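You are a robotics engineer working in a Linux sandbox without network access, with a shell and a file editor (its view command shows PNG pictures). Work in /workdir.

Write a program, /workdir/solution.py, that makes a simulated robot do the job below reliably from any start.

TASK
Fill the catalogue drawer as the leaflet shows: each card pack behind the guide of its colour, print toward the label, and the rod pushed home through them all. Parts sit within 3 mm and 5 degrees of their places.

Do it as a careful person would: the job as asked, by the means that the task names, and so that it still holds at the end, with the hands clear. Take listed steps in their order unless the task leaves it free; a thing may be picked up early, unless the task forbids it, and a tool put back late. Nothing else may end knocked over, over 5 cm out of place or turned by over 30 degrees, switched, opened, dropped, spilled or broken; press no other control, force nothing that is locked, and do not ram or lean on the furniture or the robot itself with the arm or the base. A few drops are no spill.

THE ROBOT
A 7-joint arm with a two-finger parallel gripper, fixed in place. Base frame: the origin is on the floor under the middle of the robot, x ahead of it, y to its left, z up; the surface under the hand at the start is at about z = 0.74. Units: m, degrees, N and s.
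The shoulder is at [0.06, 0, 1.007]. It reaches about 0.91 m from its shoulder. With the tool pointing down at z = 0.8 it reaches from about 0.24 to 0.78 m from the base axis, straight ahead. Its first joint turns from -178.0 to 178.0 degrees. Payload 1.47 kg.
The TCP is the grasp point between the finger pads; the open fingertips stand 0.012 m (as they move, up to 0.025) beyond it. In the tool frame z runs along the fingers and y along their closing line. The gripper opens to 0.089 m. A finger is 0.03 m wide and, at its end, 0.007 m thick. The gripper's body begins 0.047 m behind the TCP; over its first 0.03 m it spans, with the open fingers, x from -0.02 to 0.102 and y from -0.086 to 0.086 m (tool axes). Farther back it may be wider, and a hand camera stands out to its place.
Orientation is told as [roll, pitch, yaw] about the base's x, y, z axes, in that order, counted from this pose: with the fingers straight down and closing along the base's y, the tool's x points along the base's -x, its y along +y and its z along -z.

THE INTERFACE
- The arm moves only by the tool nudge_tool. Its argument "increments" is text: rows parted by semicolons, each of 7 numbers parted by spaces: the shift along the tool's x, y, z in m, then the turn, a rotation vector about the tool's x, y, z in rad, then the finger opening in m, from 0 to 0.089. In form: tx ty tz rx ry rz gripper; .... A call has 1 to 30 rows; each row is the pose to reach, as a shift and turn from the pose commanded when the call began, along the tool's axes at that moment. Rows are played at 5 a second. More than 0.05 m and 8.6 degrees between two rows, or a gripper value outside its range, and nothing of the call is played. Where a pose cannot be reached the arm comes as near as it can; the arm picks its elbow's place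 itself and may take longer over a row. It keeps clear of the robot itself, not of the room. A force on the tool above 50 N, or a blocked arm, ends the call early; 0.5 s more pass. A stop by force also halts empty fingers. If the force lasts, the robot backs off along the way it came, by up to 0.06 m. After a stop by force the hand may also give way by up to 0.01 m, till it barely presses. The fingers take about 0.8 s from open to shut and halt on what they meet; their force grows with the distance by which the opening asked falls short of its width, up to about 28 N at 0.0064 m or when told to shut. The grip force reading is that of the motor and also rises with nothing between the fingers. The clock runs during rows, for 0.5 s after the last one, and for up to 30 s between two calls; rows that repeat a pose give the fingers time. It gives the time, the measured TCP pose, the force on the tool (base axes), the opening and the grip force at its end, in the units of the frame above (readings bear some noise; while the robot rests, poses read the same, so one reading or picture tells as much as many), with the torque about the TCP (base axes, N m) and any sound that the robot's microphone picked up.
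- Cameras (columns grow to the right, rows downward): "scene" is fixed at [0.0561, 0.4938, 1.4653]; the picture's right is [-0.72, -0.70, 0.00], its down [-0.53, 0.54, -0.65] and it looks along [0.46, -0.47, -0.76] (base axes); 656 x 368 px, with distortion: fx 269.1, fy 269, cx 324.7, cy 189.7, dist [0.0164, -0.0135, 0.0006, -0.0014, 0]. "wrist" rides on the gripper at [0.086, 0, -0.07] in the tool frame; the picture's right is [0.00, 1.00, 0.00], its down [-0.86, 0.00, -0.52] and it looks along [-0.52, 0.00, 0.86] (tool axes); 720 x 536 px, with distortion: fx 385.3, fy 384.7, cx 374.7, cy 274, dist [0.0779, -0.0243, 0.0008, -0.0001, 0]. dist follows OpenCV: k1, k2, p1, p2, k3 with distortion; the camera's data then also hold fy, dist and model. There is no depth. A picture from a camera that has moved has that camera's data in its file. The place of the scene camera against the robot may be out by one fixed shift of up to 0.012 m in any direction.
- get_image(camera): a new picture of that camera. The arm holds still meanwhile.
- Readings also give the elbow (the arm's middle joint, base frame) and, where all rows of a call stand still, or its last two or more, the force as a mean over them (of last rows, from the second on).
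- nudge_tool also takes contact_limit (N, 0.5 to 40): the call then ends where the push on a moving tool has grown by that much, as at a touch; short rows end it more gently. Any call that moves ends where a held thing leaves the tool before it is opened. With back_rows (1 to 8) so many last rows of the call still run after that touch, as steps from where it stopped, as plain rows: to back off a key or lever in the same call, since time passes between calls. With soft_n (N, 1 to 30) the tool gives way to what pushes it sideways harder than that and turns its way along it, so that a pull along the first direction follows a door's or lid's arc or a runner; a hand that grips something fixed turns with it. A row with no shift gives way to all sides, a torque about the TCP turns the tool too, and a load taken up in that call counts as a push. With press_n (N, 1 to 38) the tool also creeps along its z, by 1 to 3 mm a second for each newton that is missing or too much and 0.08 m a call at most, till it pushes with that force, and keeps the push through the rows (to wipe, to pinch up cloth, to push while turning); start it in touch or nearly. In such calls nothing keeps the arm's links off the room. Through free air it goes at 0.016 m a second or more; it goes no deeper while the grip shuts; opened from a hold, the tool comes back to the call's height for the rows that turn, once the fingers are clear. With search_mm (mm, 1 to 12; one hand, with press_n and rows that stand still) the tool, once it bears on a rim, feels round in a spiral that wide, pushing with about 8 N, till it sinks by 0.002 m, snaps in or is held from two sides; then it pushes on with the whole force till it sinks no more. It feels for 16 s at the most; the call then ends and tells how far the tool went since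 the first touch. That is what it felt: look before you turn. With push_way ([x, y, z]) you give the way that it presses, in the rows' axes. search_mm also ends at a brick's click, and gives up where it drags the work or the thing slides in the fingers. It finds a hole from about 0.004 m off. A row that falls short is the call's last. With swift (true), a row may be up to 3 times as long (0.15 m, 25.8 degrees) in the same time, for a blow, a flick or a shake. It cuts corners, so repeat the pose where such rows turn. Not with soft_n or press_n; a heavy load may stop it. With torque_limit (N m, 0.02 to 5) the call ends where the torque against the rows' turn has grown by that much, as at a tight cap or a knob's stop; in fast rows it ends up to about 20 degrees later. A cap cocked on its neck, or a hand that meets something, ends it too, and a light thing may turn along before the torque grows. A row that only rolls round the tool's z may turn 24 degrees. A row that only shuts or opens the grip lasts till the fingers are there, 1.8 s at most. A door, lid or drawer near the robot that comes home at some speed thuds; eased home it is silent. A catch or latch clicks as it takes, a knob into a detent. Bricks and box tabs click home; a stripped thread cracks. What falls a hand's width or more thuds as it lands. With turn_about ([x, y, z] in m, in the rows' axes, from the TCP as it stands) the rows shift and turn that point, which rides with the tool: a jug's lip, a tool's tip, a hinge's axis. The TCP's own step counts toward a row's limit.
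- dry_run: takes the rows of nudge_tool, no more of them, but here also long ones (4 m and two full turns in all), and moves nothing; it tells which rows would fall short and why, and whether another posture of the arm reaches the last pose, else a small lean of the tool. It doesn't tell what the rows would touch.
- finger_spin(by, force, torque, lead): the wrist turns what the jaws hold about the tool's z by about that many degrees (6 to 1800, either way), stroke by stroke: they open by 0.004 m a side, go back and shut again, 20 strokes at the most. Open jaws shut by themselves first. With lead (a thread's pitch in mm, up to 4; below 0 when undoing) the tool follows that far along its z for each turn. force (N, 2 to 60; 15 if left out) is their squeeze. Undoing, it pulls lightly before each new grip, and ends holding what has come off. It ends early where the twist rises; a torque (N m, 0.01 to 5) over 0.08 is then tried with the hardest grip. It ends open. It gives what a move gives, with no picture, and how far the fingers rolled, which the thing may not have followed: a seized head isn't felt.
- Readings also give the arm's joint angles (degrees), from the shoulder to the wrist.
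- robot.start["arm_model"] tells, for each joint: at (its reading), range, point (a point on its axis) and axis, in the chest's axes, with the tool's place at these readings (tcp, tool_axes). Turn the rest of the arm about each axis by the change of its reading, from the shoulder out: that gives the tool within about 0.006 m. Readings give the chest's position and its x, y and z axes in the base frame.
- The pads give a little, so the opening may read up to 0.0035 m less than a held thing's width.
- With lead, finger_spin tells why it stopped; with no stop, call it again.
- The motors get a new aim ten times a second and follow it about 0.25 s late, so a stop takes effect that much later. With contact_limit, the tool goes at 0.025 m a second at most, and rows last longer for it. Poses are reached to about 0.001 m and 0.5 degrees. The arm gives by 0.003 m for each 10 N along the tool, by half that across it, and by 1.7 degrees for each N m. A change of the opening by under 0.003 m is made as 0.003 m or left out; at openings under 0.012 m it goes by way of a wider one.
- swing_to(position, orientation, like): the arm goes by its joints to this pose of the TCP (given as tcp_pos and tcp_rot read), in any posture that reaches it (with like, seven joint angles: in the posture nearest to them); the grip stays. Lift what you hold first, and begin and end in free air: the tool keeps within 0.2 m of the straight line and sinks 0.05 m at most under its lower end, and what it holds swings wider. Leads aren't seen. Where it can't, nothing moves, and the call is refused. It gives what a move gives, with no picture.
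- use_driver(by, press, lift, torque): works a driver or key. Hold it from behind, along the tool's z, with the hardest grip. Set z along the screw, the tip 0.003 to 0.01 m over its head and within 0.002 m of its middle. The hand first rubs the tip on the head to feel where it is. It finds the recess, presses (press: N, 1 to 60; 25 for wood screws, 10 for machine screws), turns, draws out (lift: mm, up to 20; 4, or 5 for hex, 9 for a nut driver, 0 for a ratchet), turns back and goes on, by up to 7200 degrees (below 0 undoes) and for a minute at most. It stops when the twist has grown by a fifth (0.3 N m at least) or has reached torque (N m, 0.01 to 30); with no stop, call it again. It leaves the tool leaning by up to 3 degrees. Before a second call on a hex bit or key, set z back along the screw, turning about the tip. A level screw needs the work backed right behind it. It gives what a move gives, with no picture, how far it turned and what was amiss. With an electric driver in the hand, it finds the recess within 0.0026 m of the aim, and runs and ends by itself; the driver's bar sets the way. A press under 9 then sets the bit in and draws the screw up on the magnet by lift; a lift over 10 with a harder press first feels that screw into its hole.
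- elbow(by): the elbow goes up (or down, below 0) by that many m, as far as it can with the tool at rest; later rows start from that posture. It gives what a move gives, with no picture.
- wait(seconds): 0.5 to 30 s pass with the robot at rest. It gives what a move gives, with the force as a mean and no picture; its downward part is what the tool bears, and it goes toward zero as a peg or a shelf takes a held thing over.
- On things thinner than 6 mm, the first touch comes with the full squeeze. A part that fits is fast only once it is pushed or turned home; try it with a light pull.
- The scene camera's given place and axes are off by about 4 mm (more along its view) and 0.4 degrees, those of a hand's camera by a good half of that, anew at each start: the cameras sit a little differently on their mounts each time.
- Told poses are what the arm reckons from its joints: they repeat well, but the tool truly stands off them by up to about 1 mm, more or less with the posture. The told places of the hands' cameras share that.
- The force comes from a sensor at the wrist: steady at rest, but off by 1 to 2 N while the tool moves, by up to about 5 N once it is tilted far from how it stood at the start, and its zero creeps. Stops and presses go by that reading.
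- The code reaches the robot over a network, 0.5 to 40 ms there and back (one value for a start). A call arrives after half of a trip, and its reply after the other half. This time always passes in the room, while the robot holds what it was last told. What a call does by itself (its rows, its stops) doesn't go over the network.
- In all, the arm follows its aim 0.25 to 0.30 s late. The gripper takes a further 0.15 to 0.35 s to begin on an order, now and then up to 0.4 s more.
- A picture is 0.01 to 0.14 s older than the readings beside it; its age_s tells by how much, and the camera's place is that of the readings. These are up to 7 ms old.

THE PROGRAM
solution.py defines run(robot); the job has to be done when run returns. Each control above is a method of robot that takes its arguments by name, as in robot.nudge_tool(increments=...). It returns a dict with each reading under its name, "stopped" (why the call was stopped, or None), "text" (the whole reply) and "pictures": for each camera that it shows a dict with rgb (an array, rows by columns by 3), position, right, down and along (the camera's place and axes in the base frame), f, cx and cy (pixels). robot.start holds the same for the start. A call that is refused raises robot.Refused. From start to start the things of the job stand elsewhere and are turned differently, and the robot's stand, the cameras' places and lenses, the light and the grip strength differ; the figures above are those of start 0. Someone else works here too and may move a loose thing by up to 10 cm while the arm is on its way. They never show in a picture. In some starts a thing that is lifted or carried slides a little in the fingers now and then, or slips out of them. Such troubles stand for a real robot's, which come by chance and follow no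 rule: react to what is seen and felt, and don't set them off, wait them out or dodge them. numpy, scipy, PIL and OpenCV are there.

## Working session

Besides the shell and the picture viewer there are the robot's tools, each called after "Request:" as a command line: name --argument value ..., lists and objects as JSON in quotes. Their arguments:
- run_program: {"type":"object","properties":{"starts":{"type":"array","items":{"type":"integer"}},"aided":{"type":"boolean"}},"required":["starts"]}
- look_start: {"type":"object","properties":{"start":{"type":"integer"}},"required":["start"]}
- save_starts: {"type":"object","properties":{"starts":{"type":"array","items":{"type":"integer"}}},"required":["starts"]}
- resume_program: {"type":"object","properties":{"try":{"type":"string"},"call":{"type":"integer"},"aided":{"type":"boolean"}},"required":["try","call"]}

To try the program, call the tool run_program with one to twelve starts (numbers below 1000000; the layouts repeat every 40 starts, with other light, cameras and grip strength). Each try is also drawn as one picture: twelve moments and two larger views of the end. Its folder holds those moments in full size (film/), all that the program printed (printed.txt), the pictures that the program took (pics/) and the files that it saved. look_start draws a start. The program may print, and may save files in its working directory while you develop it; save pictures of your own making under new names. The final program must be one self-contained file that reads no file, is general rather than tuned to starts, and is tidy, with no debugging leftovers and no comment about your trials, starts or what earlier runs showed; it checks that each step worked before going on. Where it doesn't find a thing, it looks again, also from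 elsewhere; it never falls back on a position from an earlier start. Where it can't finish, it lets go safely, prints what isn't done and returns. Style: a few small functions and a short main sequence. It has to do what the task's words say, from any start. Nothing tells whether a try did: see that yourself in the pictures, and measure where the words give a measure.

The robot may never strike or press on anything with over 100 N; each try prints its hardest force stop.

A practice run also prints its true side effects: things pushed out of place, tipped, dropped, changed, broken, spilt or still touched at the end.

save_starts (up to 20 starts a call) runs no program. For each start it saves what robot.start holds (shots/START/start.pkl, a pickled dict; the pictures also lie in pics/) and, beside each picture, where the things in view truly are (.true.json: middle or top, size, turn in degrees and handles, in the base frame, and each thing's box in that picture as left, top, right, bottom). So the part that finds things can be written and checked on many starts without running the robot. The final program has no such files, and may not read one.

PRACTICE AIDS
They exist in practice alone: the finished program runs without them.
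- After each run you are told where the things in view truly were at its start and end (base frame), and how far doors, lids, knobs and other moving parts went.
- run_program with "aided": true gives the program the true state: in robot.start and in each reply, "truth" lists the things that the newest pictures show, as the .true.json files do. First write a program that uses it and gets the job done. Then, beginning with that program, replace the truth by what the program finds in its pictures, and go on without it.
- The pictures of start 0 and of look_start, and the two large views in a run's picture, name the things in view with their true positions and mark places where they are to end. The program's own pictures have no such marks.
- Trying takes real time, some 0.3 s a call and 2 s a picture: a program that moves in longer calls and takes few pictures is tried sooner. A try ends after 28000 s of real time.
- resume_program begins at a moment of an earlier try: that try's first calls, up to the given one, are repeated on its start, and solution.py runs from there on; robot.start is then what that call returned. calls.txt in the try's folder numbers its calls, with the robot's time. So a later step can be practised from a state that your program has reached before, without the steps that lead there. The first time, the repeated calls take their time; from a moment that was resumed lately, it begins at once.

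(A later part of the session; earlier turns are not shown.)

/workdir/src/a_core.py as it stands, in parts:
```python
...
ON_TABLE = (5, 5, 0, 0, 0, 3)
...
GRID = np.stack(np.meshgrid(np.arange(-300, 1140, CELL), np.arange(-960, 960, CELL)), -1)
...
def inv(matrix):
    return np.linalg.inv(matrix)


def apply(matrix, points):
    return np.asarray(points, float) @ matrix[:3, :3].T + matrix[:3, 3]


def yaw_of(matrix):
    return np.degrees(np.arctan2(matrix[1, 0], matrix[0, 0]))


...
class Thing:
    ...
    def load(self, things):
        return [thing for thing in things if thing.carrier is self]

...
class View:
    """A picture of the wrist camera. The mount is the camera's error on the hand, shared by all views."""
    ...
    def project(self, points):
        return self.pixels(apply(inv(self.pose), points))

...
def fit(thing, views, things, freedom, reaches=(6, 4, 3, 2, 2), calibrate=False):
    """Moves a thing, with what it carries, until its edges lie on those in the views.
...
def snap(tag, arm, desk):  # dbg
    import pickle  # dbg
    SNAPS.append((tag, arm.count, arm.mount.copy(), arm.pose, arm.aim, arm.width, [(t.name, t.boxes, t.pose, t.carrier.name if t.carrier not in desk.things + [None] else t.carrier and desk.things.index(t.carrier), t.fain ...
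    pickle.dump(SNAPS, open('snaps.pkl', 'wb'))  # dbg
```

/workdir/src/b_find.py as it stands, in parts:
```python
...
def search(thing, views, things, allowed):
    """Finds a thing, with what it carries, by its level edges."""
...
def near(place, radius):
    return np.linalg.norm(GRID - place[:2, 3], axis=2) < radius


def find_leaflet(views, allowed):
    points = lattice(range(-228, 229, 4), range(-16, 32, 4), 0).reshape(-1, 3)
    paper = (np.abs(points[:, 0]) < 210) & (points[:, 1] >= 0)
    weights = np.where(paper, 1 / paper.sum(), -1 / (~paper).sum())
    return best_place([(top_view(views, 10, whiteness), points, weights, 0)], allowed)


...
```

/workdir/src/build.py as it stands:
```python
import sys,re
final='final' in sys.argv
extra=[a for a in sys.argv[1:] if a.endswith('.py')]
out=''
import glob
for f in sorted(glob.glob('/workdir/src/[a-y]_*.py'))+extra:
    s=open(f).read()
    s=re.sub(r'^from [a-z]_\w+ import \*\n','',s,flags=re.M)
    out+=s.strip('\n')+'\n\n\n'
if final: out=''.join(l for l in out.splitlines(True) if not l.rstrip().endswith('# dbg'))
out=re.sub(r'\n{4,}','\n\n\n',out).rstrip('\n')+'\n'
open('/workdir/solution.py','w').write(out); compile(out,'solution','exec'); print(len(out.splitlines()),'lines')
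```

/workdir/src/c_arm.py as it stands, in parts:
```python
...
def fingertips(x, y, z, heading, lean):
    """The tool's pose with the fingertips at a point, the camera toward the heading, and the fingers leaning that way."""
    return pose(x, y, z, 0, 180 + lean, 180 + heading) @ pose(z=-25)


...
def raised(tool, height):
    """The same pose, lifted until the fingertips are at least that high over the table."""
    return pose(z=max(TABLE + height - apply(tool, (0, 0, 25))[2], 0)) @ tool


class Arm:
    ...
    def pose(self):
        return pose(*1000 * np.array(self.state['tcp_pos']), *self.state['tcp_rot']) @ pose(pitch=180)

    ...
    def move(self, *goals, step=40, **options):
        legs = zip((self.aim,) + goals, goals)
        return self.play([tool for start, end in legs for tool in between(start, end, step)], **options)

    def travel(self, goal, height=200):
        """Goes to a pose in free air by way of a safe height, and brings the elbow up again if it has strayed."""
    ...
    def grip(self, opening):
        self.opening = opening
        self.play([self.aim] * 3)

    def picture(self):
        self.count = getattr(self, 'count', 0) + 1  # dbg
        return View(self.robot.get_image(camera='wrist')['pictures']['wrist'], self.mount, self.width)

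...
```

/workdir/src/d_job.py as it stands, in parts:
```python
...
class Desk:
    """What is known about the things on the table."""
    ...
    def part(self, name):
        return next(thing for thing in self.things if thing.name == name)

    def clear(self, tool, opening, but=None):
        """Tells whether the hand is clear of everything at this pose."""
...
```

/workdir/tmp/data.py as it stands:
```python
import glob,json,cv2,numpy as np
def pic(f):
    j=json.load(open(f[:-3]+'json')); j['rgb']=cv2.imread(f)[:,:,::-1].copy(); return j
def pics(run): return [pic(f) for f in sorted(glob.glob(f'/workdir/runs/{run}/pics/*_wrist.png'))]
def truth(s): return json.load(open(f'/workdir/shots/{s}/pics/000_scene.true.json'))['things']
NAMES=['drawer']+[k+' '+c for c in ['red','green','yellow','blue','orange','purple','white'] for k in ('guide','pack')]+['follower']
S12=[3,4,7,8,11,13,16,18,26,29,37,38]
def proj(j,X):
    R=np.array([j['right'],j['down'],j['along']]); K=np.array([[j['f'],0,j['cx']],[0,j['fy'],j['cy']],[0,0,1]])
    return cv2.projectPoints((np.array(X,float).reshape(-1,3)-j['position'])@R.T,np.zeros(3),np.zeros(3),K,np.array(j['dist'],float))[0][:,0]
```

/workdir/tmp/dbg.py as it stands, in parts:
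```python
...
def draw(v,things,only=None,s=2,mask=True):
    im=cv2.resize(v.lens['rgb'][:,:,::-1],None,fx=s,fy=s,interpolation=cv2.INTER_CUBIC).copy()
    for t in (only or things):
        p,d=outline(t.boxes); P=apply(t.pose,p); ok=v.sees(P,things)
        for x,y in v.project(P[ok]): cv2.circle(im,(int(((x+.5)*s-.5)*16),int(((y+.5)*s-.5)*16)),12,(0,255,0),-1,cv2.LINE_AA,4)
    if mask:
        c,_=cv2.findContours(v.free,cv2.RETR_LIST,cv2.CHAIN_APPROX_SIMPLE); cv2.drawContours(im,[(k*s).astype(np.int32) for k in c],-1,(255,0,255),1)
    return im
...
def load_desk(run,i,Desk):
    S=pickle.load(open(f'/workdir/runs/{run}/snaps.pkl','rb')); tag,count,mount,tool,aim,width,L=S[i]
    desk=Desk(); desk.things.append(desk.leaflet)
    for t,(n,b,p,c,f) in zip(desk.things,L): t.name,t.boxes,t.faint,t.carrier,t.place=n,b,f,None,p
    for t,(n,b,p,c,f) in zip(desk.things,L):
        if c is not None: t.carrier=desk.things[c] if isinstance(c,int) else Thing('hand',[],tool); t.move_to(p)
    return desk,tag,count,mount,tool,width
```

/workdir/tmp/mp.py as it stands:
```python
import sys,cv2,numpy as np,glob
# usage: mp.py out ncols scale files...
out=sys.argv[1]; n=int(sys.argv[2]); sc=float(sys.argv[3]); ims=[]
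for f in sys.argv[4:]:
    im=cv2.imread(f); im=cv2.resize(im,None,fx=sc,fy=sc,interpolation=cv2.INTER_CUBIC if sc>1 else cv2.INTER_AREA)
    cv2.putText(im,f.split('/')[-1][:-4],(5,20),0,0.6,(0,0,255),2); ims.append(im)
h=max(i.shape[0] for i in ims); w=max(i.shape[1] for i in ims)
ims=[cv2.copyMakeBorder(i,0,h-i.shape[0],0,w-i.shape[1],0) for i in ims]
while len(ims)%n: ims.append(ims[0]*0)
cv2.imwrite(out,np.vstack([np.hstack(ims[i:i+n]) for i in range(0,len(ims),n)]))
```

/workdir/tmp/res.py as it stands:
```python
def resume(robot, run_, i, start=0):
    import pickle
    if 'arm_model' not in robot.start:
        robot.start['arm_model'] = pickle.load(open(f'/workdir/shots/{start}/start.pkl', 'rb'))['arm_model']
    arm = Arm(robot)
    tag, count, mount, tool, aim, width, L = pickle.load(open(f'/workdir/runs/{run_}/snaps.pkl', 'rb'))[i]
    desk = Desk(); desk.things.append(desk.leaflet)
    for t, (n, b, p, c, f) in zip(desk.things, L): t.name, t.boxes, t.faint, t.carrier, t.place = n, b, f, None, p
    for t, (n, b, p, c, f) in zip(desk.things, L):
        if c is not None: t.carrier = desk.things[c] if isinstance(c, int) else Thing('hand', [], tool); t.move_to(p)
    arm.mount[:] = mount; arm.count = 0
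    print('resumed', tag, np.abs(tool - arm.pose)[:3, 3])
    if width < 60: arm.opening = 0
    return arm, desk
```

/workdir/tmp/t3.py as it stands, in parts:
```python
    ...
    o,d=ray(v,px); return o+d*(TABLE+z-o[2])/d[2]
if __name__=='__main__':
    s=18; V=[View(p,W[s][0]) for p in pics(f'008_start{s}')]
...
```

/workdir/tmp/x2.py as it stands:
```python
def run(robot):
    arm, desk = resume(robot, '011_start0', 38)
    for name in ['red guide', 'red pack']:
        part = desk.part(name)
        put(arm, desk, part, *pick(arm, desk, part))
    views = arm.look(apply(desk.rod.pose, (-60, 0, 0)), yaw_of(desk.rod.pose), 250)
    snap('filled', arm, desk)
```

Request:
resume_program --try "013_start0" --call 259

```text
start 0: the program ran to its end; ended at 512 s after 28 calls; force stops 0; side effects: cc rod is still touched; picture: runs/014_start0/film.png
truly, at the start (base frame, m): catalogue drawer middle [0.497, -0.048, 0.787], turned -79.0 degrees; guide card middle [0.443, -0.403, 0.793], turned -83.0 degrees; card pack middle [0.532, 0.324, 0.783], turned -85.0 degrees; guide card middle [0.456, -0.51, 0.793], turned -83.0 degrees; card pack middle [0.33, 0.364, 0.783], turned -88.0 degrees; guide card middle [0.43, -0.295, 0.793], turned -83.0 degrees; card pack middle [0.337, 0.196, 0.783], turned -88.0 degrees; guide card middle [0.447, -0.438, 0.793], turned -83.0 degrees; card pack middle [0.537, 0.268, 0.783], turned -85.0 degrees; guide card middle [0.434, -0.331, 0.793], turned -83.0 degrees; card pack middle [0.334, 0.252, 0.783], turned -88.0 degrees; guide card middle [0.451, -0.474, 0.793], turned -83.0 degrees; card pack middle [0.527, 0.379, 0.783], turned -85.0 degrees; guide card middle [0.439, -0.367, 0.793], turned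 -83.0 degrees; card pack middle [0.332, 0.308, 0.783], turned -88.0 degrees; follower block middle [0.543, 0.212, 0.785], turned -85.0 degrees
truly, at the end (base frame, m): catalogue drawer middle [0.498, -0.048, 0.787], turned -79.0 degrees; guide card middle [0.516, -0.149, 0.801], turned -79.0 degrees; card pack middle [0.514, -0.131, 0.791], turned -79.0 degrees; guide card middle [0.511, -0.117, 0.801], turned 101.0 degrees; card pack middle [0.507, -0.101, 0.791], turned -79.0 degrees; guide card middle [0.504, -0.086, 0.801], turned -79.0 degrees; card pack middle [0.502, -0.07, 0.791], turned -80.0 degrees; guide card middle [0.499, -0.054, 0.801], turned -79.0 degrees; card pack middle [0.496, -0.038, 0.791], turned -79.0 degrees; guide card middle [0.493, -0.023, 0.801], turned 101.0 degrees; card pack middle [0.489, -0.007, 0.791], turned -80.0 degrees; guide card middle [0.487, 0.009, 0.801], turned -79.0 degrees; card pack middle [0.484, 0.024, 0.791], turned -80.0 degrees; guide card middle [0.482, 0.04, 0.801], turned -80.0 degrees; card pack middle [0.479, 0.056, 0.791], turned -80.0 degrees; follower block middle [0.474, 0.075, 0.793], turned 100.0 degrees
resumed filled [0.1 0.  0.2]
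swing [ 103.   42. -136.  143.   29.   73.   38.] [-24. -29.  -0. 144.  -0.  65.  66.] 3.6 [0.2 0.4 0.1]
rest 0.5474401830751351 rod 0.6316170184783324 [-1.6  0.7  0. ] -0.06887130523951207
clear True
down [0.3, 0.2, -0.1] [-0.03, 0.04, 0.0] 23.9 [-145.4 -120.    32. ] [ 0.   0.  -9.8] None 
held [-70.   -0.   15.4]
grip [0.4, -0.1, 0.1] [-0.02, 0.04, 0.01] 4.8 [-145.4 -120.1   32. ] [ 0.   0.  -9.8] None 
lift [0.4, 0.0, -0.8] [0.0, 0.05, 0.0] 4.8 [-145.6 -120.2   61.8] [ 0.   0.  -9.8] None 
drawer 0.8257401441938947 [-1.2  0.2  0. ] 0.09710560127212393
over [0.1, 0.2, -0.8] [-0.03, 0.0, 0.0] 4.8 [-23.2  -0.8 174.8] [0.1 0.1 0.1] None 
before [0.4, 0.4, -0.8] [-0.05, 0.06, 0.01] 4.8 [155.8   0.   24.7] [ 0.1  0.1 -0. ] None 
near [0.2, -0.1, -0.7] [0.02, 0.02, 0.0] 4.8 [132.1   0.3  24.5] [ 0.2 -0.  -0. ] None 
in 0 [0.3, 0.2, -0.9] [-0.03, 0.04, 0.0] 4.8 [125.5  -0.1  24.4] [0.1 0.1 0.1] None 
in 6 [0.2, -0.1, -0.8] [0.02, 0.02, 0.0] 4.8 [119.6  -0.   24.8] [0.1 0.1 0.1] None 
in 14 [-0.1, -0.4, -0.6] [0.07, 0.06, 0.09] 4.8 [112.1  -0.1  24.9] [0.1 0.1 0.2] None 
in 25 [-0.4, -0.1, -1.0] [-0.02, 0.03, 0.1] 4.8 [100.8  -0.2  24.9] [ 0.1 -0.   0.2] None 
in 40 [-0.3, -0.4, -0.6] [0.03, 0.04, 0.09] 4.8 [86.1 -0.4 24.7] [ 0.1 -0.   0.2] None 
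in 60 [0.0, -0.1, -0.9] [0.01, 0.03, 0.04] 4.8 [65.4 -0.6 24.3] [0.1 0.1 0.2] None 
in 90 [-0.1, 0.1, -0.9] [0.01, 0.03, 0.04] 4.8 [35.7 -0.3 24.1] [0.1 0.1 0.1] None 
in 120 [-0.6, -0.1, -0.8] [0.01, 0.03, 0.06] 4.8 [ 5.7 -0.3 24.2] [ 0.1 -0.   0.2] None 
in 150 [-1.1, -0.7, 0.0] [0.02, 0.06, 0.07] 4.8 [-23.8  -0.3  24.5] [0.1 0.1 0.2] None
```

```bash
cd /workdir/src; cat > ../tmp/x4.py <<'EOF'
def run(robot):
    arm, desk = resume(robot, '014_start0', -1)
    rod, d = desk.rod, desk.drawer
    def F(t): print(t, (inv(d.pose)[:3,:3] @ arm.state['force']), arm.state['ft_torque'], round(arm.width,1), apply(inv(d.pose) @ arm.pose, (0,0,25)), [l for l in arm.state['text'].splitlines() if 'ound' in l or 'click' in l])
    arm.move(d.pose @ fingertips(168, 0, 14, 0, 0), step=4, contact_limit=5); F('end')
    arm.grip(24); arm.picture()
    arm.move(raised(arm.aim, 70), step=10)
    arm.opening = 89; arm.move(d.pose @ fingertips(190, 0, 130, 0, -15), step=15); arm.picture()
    snap('released', arm, desk)
    arm.opening = 0
    poke = lambda x, z=17: d.pose @ fingertips(x, 0, z, 0, -15)
    arm.move(poke(285, 70), step=20); arm.move(poke(285), step=8); arm.picture(); F('behind')
    for x in (265, 240, 210, 180, 165, 160, 157, 154, 151, 148):
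        ok = arm.move(poke(x), step=4 if x > 170 else 1, contact_limit=6); F(f'poke {x}')
        if not ok: break
    print(arm.state['text'])
    arm.picture()
    arm.move(pose(*d.pose[:3,0]*20) @ arm.aim, step=8); arm.move(raised(arm.aim, 70), step=10)
    arm.opening = 89; arm.move(d.pose @ fingertips(160, 0, 130, 0, -15), step=15); v = arm.picture(); b = d.pose
    print('drawer', fit(d, [v], desk.things, ON_TABLE), (inv(b) @ d.pose)[:3,3], yaw_of(inv(b) @ d.pose))
    snap('home', arm, desk)
EOF
python build.py ../tmp/res.py ../tmp/x4.py; tail -1 ../runs/014_start0/calls.txt
```

```text
761 lines
287 512.0 s get_image
```

Request:
resume_program --try "014_start0" --call 287

```text
start 0: the program ran to its end; ended at 546 s after 23 calls; force stops 0; side effects: none; picture: runs/015_start0/film.png
truly, at the start (base frame, m): catalogue drawer middle [0.497, -0.048, 0.787], turned -79.0 degrees; guide card middle [0.443, -0.403, 0.793], turned -83.0 degrees; card pack middle [0.532, 0.324, 0.783], turned -85.0 degrees; guide card middle [0.456, -0.51, 0.793], turned -83.0 degrees; card pack middle [0.33, 0.364, 0.783], turned -88.0 degrees; guide card middle [0.43, -0.295, 0.793], turned -83.0 degrees; card pack middle [0.337, 0.196, 0.783], turned -88.0 degrees; guide card middle [0.447, -0.438, 0.793], turned -83.0 degrees; card pack middle [0.537, 0.268, 0.783], turned -85.0 degrees; guide card middle [0.434, -0.331, 0.793], turned -83.0 degrees; card pack middle [0.334, 0.252, 0.783], turned -88.0 degrees; guide card middle [0.451, -0.474, 0.793], turned -83.0 degrees; card pack middle [0.527, 0.379, 0.783], turned -85.0 degrees; guide card middle [0.439, -0.367, 0.793], turned -83.0 degrees; card pack middle [0.332, 0.308, 0.783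], turned -88.0 degrees; follower block middle [0.543, 0.212, 0.785], turned -85.0 degrees
truly, at the end (base frame, m): catalogue drawer middle [0.498, -0.048, 0.787], turned -79.0 degrees; guide card middle [0.516, -0.148, 0.801], turned -79.0 degrees; card pack middle [0.514, -0.13, 0.791], turned -79.0 degrees; guide card middle [0.511, -0.116, 0.801], turned 100.0 degrees; card pack middle [0.507, -0.101, 0.791], turned -79.0 degrees; guide card middle [0.504, -0.085, 0.801], turned -79.0 degrees; card pack middle [0.502, -0.07, 0.791], turned -80.0 degrees; guide card middle [0.498, -0.053, 0.801], turned -79.0 degrees; card pack middle [0.496, -0.037, 0.791], turned -79.0 degrees; guide card middle [0.492, -0.021, 0.801], turned 101.0 degrees; card pack middle [0.489, -0.006, 0.791], turned -80.0 degrees; guide card middle [0.487, 0.01, 0.801], turned -79.0 degrees; card pack middle [0.484, 0.025, 0.791], turned -80.0 degrees; guide card middle [0.481, 0.041, 0.801], turned -80.0 degrees; card pack middle [0.479, 0.057, 0.791], turned -80.0 degrees; follower block middle [0.474, 0.076, 0.793], turned 100.0 degrees
resumed rod in [0.2 0.  0.2]
end [ 0.2 -1.2  0.2] [0.01, 0.03, 0.07] 4.8 [167.8   0.1  14.4] []
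behind [-0.   0.8  0.3] [-0.04, 0.1, 0.02] 0.0 [285.    0.4  17.8] []
poke 265 [0.3 0.6 0.3] [0.0, 0.06, 0.01] 0.0 [264.    0.4  17.5] []
poke 240 [0.8 0.8 0.4] [0.0, 0.09, 0.01] 0.0 [239.7   0.4  17.7] []
poke 210 [0.5 0.6 0.1] [0.02, 0.07, 0.01] 0.0 [210.   -0.   17.4] []
poke 180 [0.5 0.4 0.1] [0.01, 0.05, 0.01] 0.0 [179.5   0.6  17.2] []
poke 165 [0.6 0.7 0.2] [0.0, 0.08, 0.02] 0.0 [164.7   0.5  17.1] []
poke 160 [3.9 0.9 0.2] [-0.09, 0.07, 0.01] 0.0 [161.4   0.1  17.8] []
poke 157 [7.5 0.8 0.1] [-0.12, 0.06, 0.01] 0.0 [161.4   0.1  17.8] []
poke 154 [10.6  2.2  0.1] [-0.22, 0.0, -0.02] 0.0 [161.3   0.1  17.9] []
stop None [-1.2  9.2 -1.5] [3.8, -12.6, 0.1] [-26.6, 28.9, -1.8, 109.1, 15.1, 51.7, 41.0]
poke 151 [13.1  1.4  0.1] [-0.3, 0.01, -0.01] 0.0 [160.7  -0.4  18.3] []
time_s: 540.9
tcp_pos: [0.528, -0.2106, 0.7826]
tcp_rot: [-0.2, -13.9, 100.4]
force: [3.8, -12.6, 0.1]
ft_torque: [-0.3, 0.01, -0.01]
width: 0.0
gripper_force: 21.9
joint angles: [-26.6, 28.9, -1.8, 109.1, 15.1, 51.7, 41.0]
elbow: [0.2271, -0.0851, 1.2379]
joints allow a turn about the tool's z of: [150.0, -260.0]
chest position: [0.0, -0.0005, 1.0069]
chest axes: [[1.0, 0.0, -0.0001], [0.0, 1.0, 0.0003], [0.0001, -0.0003, 1.0]]
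stop None [  0.9 -10.2   1.8] [0.8, -0.1, 0.0] [-27.7, 30.9, -1.7, 106.0, 15.2, 54.0, 39.7]
drawer 0.6148784593906546 [-0.4 -0.2  0. ] -0.0442054032466356
```

```bash
cd /workdir; ls runs/015_start0/pics/*wrist.png; python tmp/mp.py tmp/a.png 2 1.25 $(ls runs/015_start0/pics/*wrist.png | tail -4)
```

```text
runs/015_start0/pics/332_wrist.png
runs/015_start0/pics/335_wrist.png
runs/015_start0/pics/338_wrist.png
runs/015_start0/pics/342_wrist.png
runs/015_start0/pics/352_wrist.png
runs/015_start0/pics/356_wrist.png
```

View /workdir/tmp/a.png

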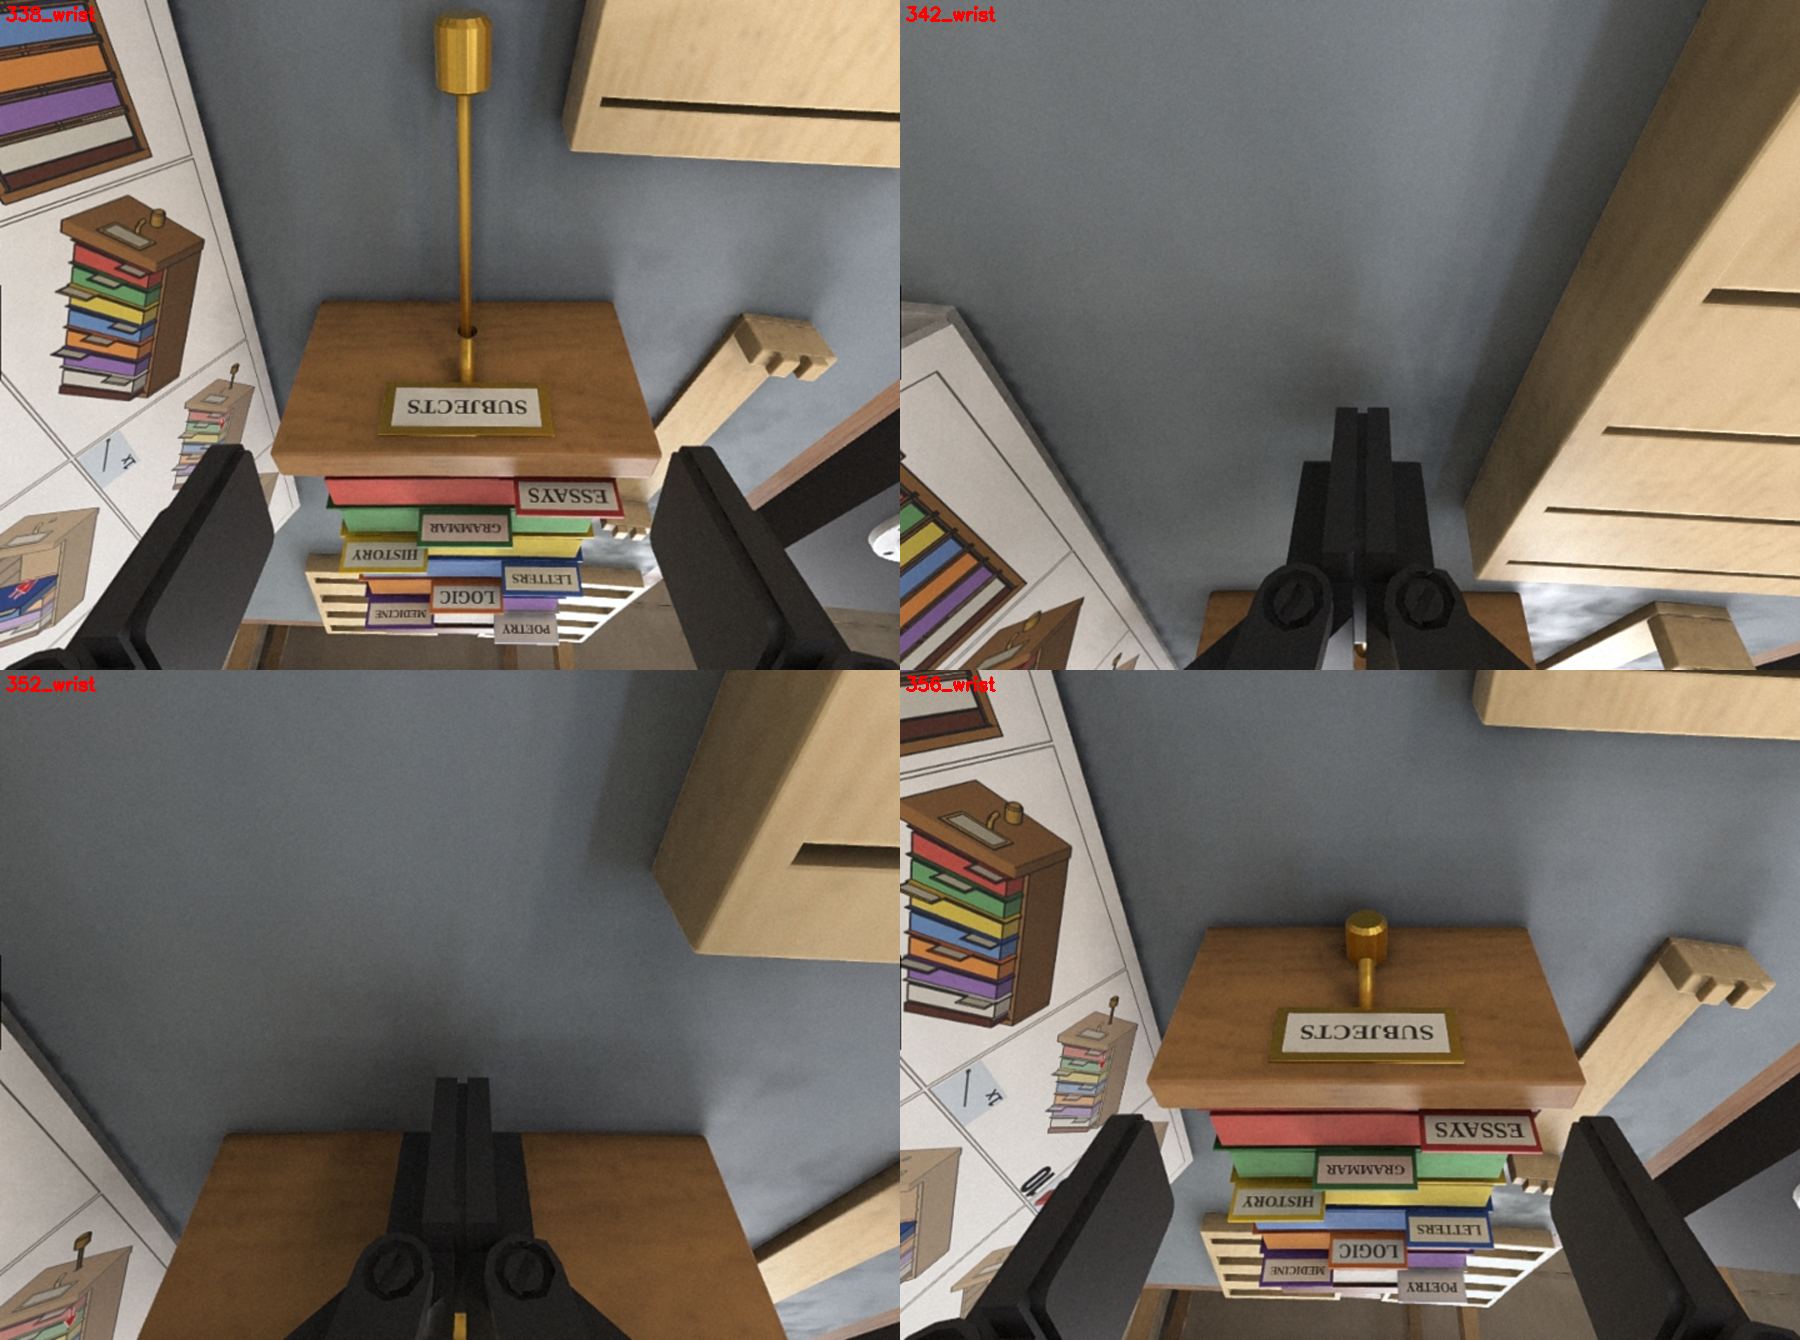

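```bash
cd /workdir/src; cat > ../tmp/x5.py <<'EOF'
def run(robot):
    arm, desk = resume(robot, '015_start0', -1)
    rod, d = desk.rod, desk.drawer
    arm.opening = 89
    for g in (fingertips(140, 20, 100, 90, 0), fingertips(150, 60, 80, 90, 0), fingertips(215, 60, 30, 90, 0)):
        print(desk.clear(d.pose @ g, 89))
        if desk.clear(d.pose @ g, 89):
            arm.travel(d.pose @ g, 130); arm.picture(); snap('side', arm, desk)
EOF
python build.py ../tmp/res.py ../tmp/x5.py; tail -1 ../runs/015_start0/calls.txt
```

```text
748 lines
310 545.5 s get_image
```

Request:
resume_program --try "015_start0" --call 310

```text
start 0: the program ran to its end; ended at 550 s after 3 calls; force stops 0; side effects: none; picture: runs/016_start0/film.png
truly, at the start (base frame, m): catalogue drawer middle [0.497, -0.048, 0.787], turned -79.0 degrees; guide card middle [0.443, -0.403, 0.793], turned -83.0 degrees; card pack middle [0.532, 0.324, 0.783], turned -85.0 degrees; guide card middle [0.456, -0.51, 0.793], turned -83.0 degrees; card pack middle [0.33, 0.364, 0.783], turned -88.0 degrees; guide card middle [0.43, -0.295, 0.793], turned -83.0 degrees; card pack middle [0.337, 0.196, 0.783], turned -88.0 degrees; guide card middle [0.447, -0.438, 0.793], turned -83.0 degrees; card pack middle [0.537, 0.268, 0.783], turned -85.0 degrees; guide card middle [0.434, -0.331, 0.793], turned -83.0 degrees; card pack middle [0.334, 0.252, 0.783], turned -88.0 degrees; guide card middle [0.451, -0.474, 0.793], turned -83.0 degrees; card pack middle [0.527, 0.379, 0.783], turned -85.0 degrees; guide card middle [0.439, -0.367, 0.793], turned -83.0 degrees; card pack middle [0.332, 0.308, 0.783], turned -88.0 degrees; follower block middle [0.543, 0.212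, 0.785], turned -85.0 degrees
truly, at the end (base frame, m): catalogue drawer middle [0.498, -0.048, 0.787], turned -79.0 degrees; guide card middle [0.516, -0.148, 0.801], turned -79.0 degrees; card pack middle [0.514, -0.13, 0.791], turned -79.0 degrees; guide card middle [0.511, -0.116, 0.801], turned 100.0 degrees; card pack middle [0.507, -0.101, 0.791], turned -79.0 degrees; guide card middle [0.504, -0.085, 0.801], turned -79.0 degrees; card pack middle [0.502, -0.07, 0.791], turned -80.0 degrees; guide card middle [0.498, -0.053, 0.801], turned -79.0 degrees; card pack middle [0.496, -0.037, 0.791], turned -79.0 degrees; guide card middle [0.492, -0.021, 0.801], turned 101.0 degrees; card pack middle [0.489, -0.006, 0.791], turned -80.0 degrees; guide card middle [0.487, 0.01, 0.801], turned -79.0 degrees; card pack middle [0.484, 0.025, 0.791], turned -80.0 degrees; guide card middle [0.481, 0.041, 0.801], turned -80.0 degrees; card pack middle [0.479, 0.057, 0.791], turned -80.0 degrees; follower block middle [0.474, 0.076, 0.793], turned 100.0 degrees
resumed home [0.1 0.3 0.1]
True
False
False
```

```bash
cd /workdir; cat > tmp/t11.py <<'EOF'
import sys; sys.path.insert(0,'/workdir/tmp')
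from dbg import *
from d_job import *
def rect(v,F,us,vs,ax,c,s=12):
    U,V=np.meshgrid(np.arange(*us,1/s),np.arange(*vs,1/s)); P=np.zeros(U.shape+(3,)); P[...,ax[0]]=U; P[...,ax[1]]=V; P[...,3-sum(ax)]=c
    px=v.project(apply(F,P)).astype(np.float32); im=cv2.remap(v.lens['rgb'][:,:,::-1].copy(),px[...,0],px[...,1],cv2.INTER_CUBIC)
    for u in range(-(-us[0]//5)*5,us[1],5): cv2.line(im,((u-us[0])*s,0),((u-us[0])*s,9999),(0,255,0),1); cv2.putText(im,str(u),((u-us[0])*s+2,12),0,0.4,(0,0,255),1)
    for u in range(-(-vs[0]//5)*5,vs[1],5): cv2.line(im,(0,(u-vs[0])*s),(12,(u-vs[0])*s),(0,255,0),1); cv2.putText(im,str(u),(14,(u-vs[0])*s+4),0,0.4,(0,0,255),1)
    return im
if __name__=='__main__':
    desk,tag,count,mount,tool,width=load_desk('016_start0',-1,Desk)
    v=View(pics('016_start0')[-1],mount); print(fit(desk.drawer,[v],desk.things,ON_TABLE), apply(inv(desk.drawer.pose),v.pose[:3,3]))
    a=rect(v,desk.drawer.pose,(105,170),(-30,30),(0,1),24)
    desk,tag,count,mount,tool,width=load_desk('014_start0',0,Desk)
    v=View(pics('014_start0')[count],mount)
    b=rect(v,desk.rod.pose,(-30,35),(-30,30),(0,1),0)
    cv2.imwrite('/workdir/tmp/a.png',np.hstack([a,b]))
EOF
python tmp/t11.py
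```

```text
0.5936658545967431 [141.88 105.79 192.1 ]
```

View /workdir/tmp/a.png

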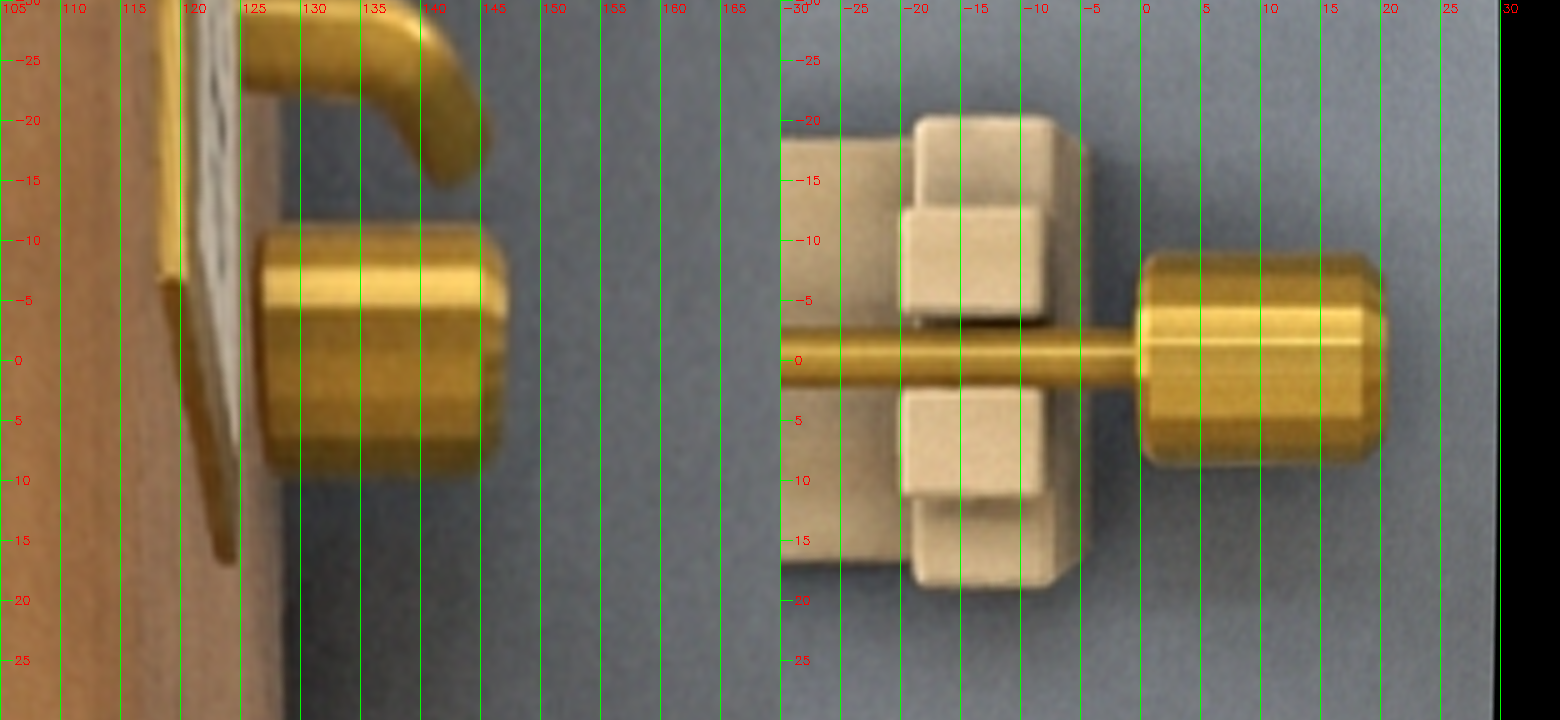

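```bash
cd /workdir
cat > tmp/t12.py <<'EOF'
import sys; sys.path.insert(0,'/workdir/tmp')
from dbg import *
from d_job import *
W=pickle.load(open('/workdir/tmp/W.pkl','rb'))
for s,w in W.items():
    m,T=w[:2]
    print(s,[(t.name,t.pose[:2,3].round().tolist(),round(yaw_of(t.pose))) for t in T if t.carrier is None])
EOF
python tmp/t12.py; python tmp/mp.py tmp/a.png 3 0.95 $(for s in 2 6 15 23 35 39 18 29 37; do echo shots/$s/pics/000_scene.png; done)
```

```text
3 [('drawer', [630.0, -38.0], -75), ('rack', [561.0, -371.0], -118), ('rack', [421.0, 273.0], -90), ('rack', [669.0, 284.0], -108)]
4 [('drawer', [570.0, -52.0], -102), ('rack', [449.0, -414.0], -99), ('rack', [382.0, 262.0], -85), ('rack', [622.0, 262.0], -84)]
7 [('drawer', [710.0, 15.0], -108), ('rack', [547.0, -349.0], -112), ('rack', [475.0, 360.0], -92), ('rack', [663.0, 360.0], -99)]
8 [('drawer', [558.0, 20.0], -109), ('rack', [395.0, -371.0], -81), ('rack', [342.0, 358.0], -85), ('rack', [551.0, 342.0], -84)]
11 [('drawer', [565.0, -162.0], -88), ('rack', [534.0, -519.0], -71), ('rack', [385.0, 172.0], -87), ('rack', [629.0, 172.0], -78)]
13 [('drawer', [575.0, -84.0], -80), ('rack', [425.0, -422.0], -106), ('rack', [388.0, 247.0], -91), ('rack', [611.0, 235.0], -60)]
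16 [('drawer', [677.0, -93.0], -65), ('rack', [548.0, -420.0], -60), ('rack', [488.0, 214.0], -81), ('rack', [709.0, 247.0], -108)]
18 [('drawer', [625.0, -63.0], 79), ('rack', [564.0, -443.0], -81), ('rack', [424.0, 239.0], -91), ('rack', [682.0, 240.0], -98)]
26 [('drawer', [684.0, -122.0], -88), ('rack', [602.0, -463.0], -125), ('rack', [473.0, 232.0], -90), ('rack', [655.0, 212.0], -82)]
29 [('drawer', [479.0, -1.0], 91), ('rack', [464.0, -340.0], -92), ('rack', [347.0, 336.0], -89), ('rack', [560.0, 307.0], -101)]
37 [('drawer', [522.0, 305.0], -38), ('rack', [697.0, 22.0], -31), ('rack', [154.0, 480.0], -46), ('rack', [346.0, 640.0], -61)]
38 [('drawer', [679.0, 12.0], -83), ('rack', [528.0, -380.0], -88), ('rack', [491.0, 267.0], -93), ('rack', [730.0, 320.0], -89)]
```

View /workdir/tmp/a.png

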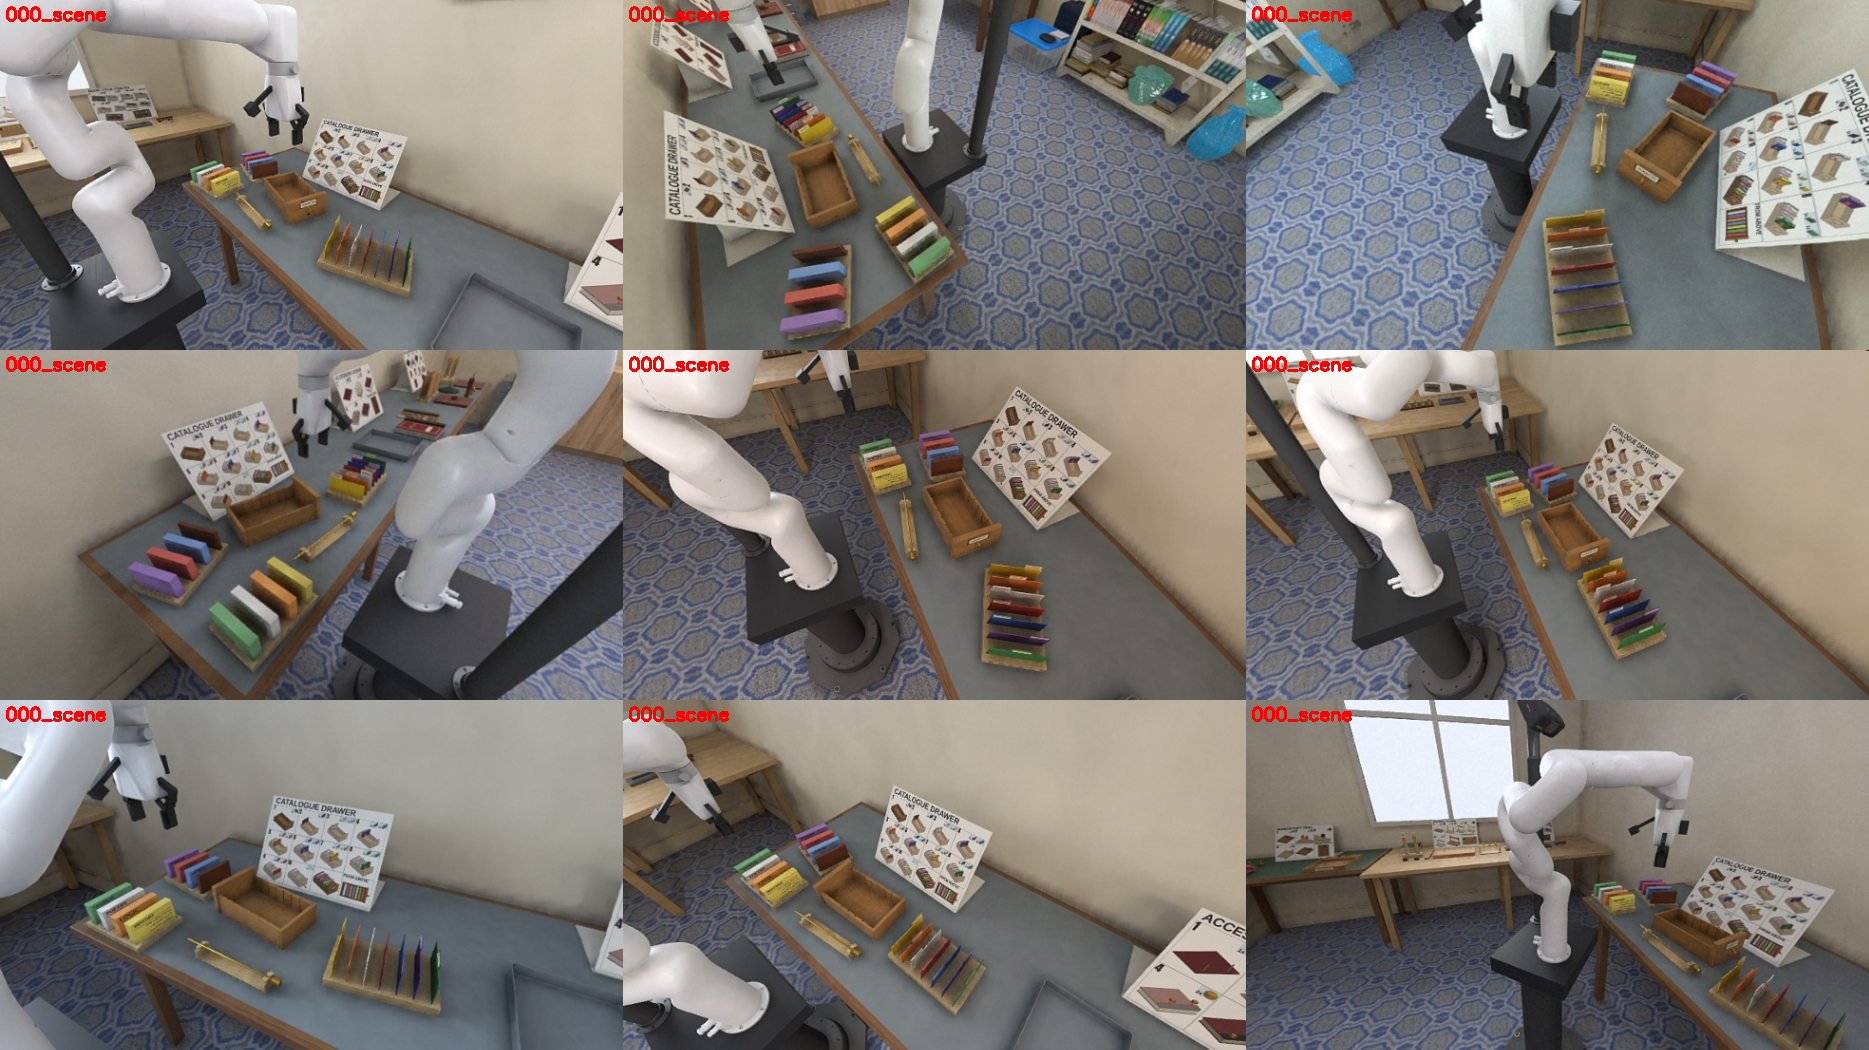

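```bash
cd /workdir; cat > tmp/t13.py <<'EOF'
import sys; sys.path.insert(0,'/workdir/tmp')
from dbg import *
from d_job import *
W=pickle.load(open('/workdir/tmp/W.pkl','rb')); out={}
for s,w in W.items():
    m,T=w[:2]; V=[View(p,np.array(m)) for p in pics(f'008_start{s}')]
    top=[t for t in T if t.carrier is None]; d=Desk(); free=np.ones(GRID.shape[:2],bool)
    for t in top: free&=~near(t.pose,100)
    q=search(d.rest,V,[d.rest,d.rod],free); L=find_leaflet(V,near(top[0].pose,380))
    out[s]=(d.rest.pose,L)
    f=lambda p:( (p[:2,3]-top[0].pose[:2,3]).round().tolist(), round(yaw_of(p)))
    print(s,round(q,2),'rest',f(d.rest.pose@pose(-118)),'leaflet',f(L),flush=True)
pickle.dump(out,open('/workdir/tmp/RL.pkl','wb'))
EOF
python tmp/t13.py
```

```text
3 0.63 rest ([-193.0, -21.0], -111) leaflet ([130.0, -66.0], -90)
4 0.54 rest ([-200.0, -45.0], -101) leaflet ([178.0, -4.0], -93)
7 0.58 rest ([-226.0, -54.0], -76) leaflet ([150.0, -35.0], -87)
8 0.66 rest ([-234.0, -17.0], -69) leaflet ([150.0, -72.0], -90)
11 0.48 rest ([-151.0, -54.0], -97) leaflet ([139.0, -82.0], -87)
13 0.58 rest ([-187.0, 19.0], -81) leaflet ([169.0, -56.0], -87)
16 0.46 rest ([-222.0, 17.0], -93) leaflet ([163.0, 121.0], -90)
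18 0.55 rest ([-206.0, -54.0], -93) leaflet ([155.0, -73.0], -90)
26 0.63 rest ([-202.0, 12.0], -75) leaflet ([140.0, -26.0], -96)
29 0.5 rest ([-151.0, -13.0], -85) leaflet ([181.0, -71.0], -93)
37 0.57 rest ([-93.0, -121.0], -43) leaflet ([94.0, 107.0], -45)
38 0.46 rest ([-207.0, -88.0], -81) leaflet ([169.0, -92.0], -90)
```

```bash
cd /workdir; cat > tmp/t14.py <<'EOF'
import sys; sys.path.insert(0,'/workdir/tmp')
from dbg import *
from d_job import *
P=pics('011_start0'); ims=[]
for i in (1,4,7,10,13,16,19,22):
    desk,tag,count,mount,tool,width=load_desk('011_start0',i,Desk)
    v=View(P[count],mount,width); part=desk.part(tag)
    im=draw(v,desk.things,[part],s=1); cv2.putText(im,tag,(5,20),0,0.7,(0,0,255),2); ims.append(im[:,140:620])
cv2.imwrite('/workdir/tmp/a.png',np.vstack([np.hstack(ims[:4]),np.hstack(ims[4:])]))
EOF
python tmp/t14.py; grep -E "grip |hover" runs/011_start0/printed.txt | head -16
```

```text
follower grip 1 0 0 28 lift 4
 hover 0.84 [ 0.6 -0.1] 0.72 [ 0.2 -1.4 -0.3] [ 0.   0.1 -0. ] 14.1 [0.4, 0.0, -1.2]
white guide grip 1 0 0 28 lift 0
 hover 0.79 [-0.3 -0.1] 0.76 [-0.1  0.9  0.1] [-0.2 -0.  -0.1] 2.1 [0.1, 0.1, -0.5]
white pack grip 1 0 0 11 lift 17
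 hover 0.78 [-0.2 -0. ] 0.95 [ 0.1 -0.1  0.2] [0.2 0.2 0.1] 23.900000000000002 [0.0, 0.1, -1.7]
purple guide grip 1 0 0 28 lift 0
 hover 0.7 [-0.1 -0.2] 0.87 [0.1 0.7 0.2] [0.4 0.1 0. ] 2.1 [0.4, 0.1, -0.4]
purple pack grip 1 0 0 11 lift 14
 hover 0.77 [ 0.1 -0.1] 0.92 [ 0.3 -0.   0.1] [0.1 0.1 0. ] 23.900000000000002 [0.2, 0.0, -1.4]
orange guide grip 1 0 0 28 lift 0
 hover 0.77 [ 0.1 -0.2] 0.7 [0.6 1.1 0. ] [-0.  -0.1 -0.1] 2.1 [0.0, 0.1, -0.3]
orange pack grip 1 0 -38 11 lift 14
 hover 0.76 [-0.1 -0.1] 0.98 [-0.   0.2  0.4] [ 0.1 -0.  -0. ] 23.900000000000002 [0.3, 0.0, -1.5]
blue guide grip 1 0 0 28 lift 0
 hover 0.77 [-0.1 -0.1] 0.79 [0.2 1.9 0. ] [-0.1  0.  -0.1] 2.1 [0.1, -0.1, 0.0]
```

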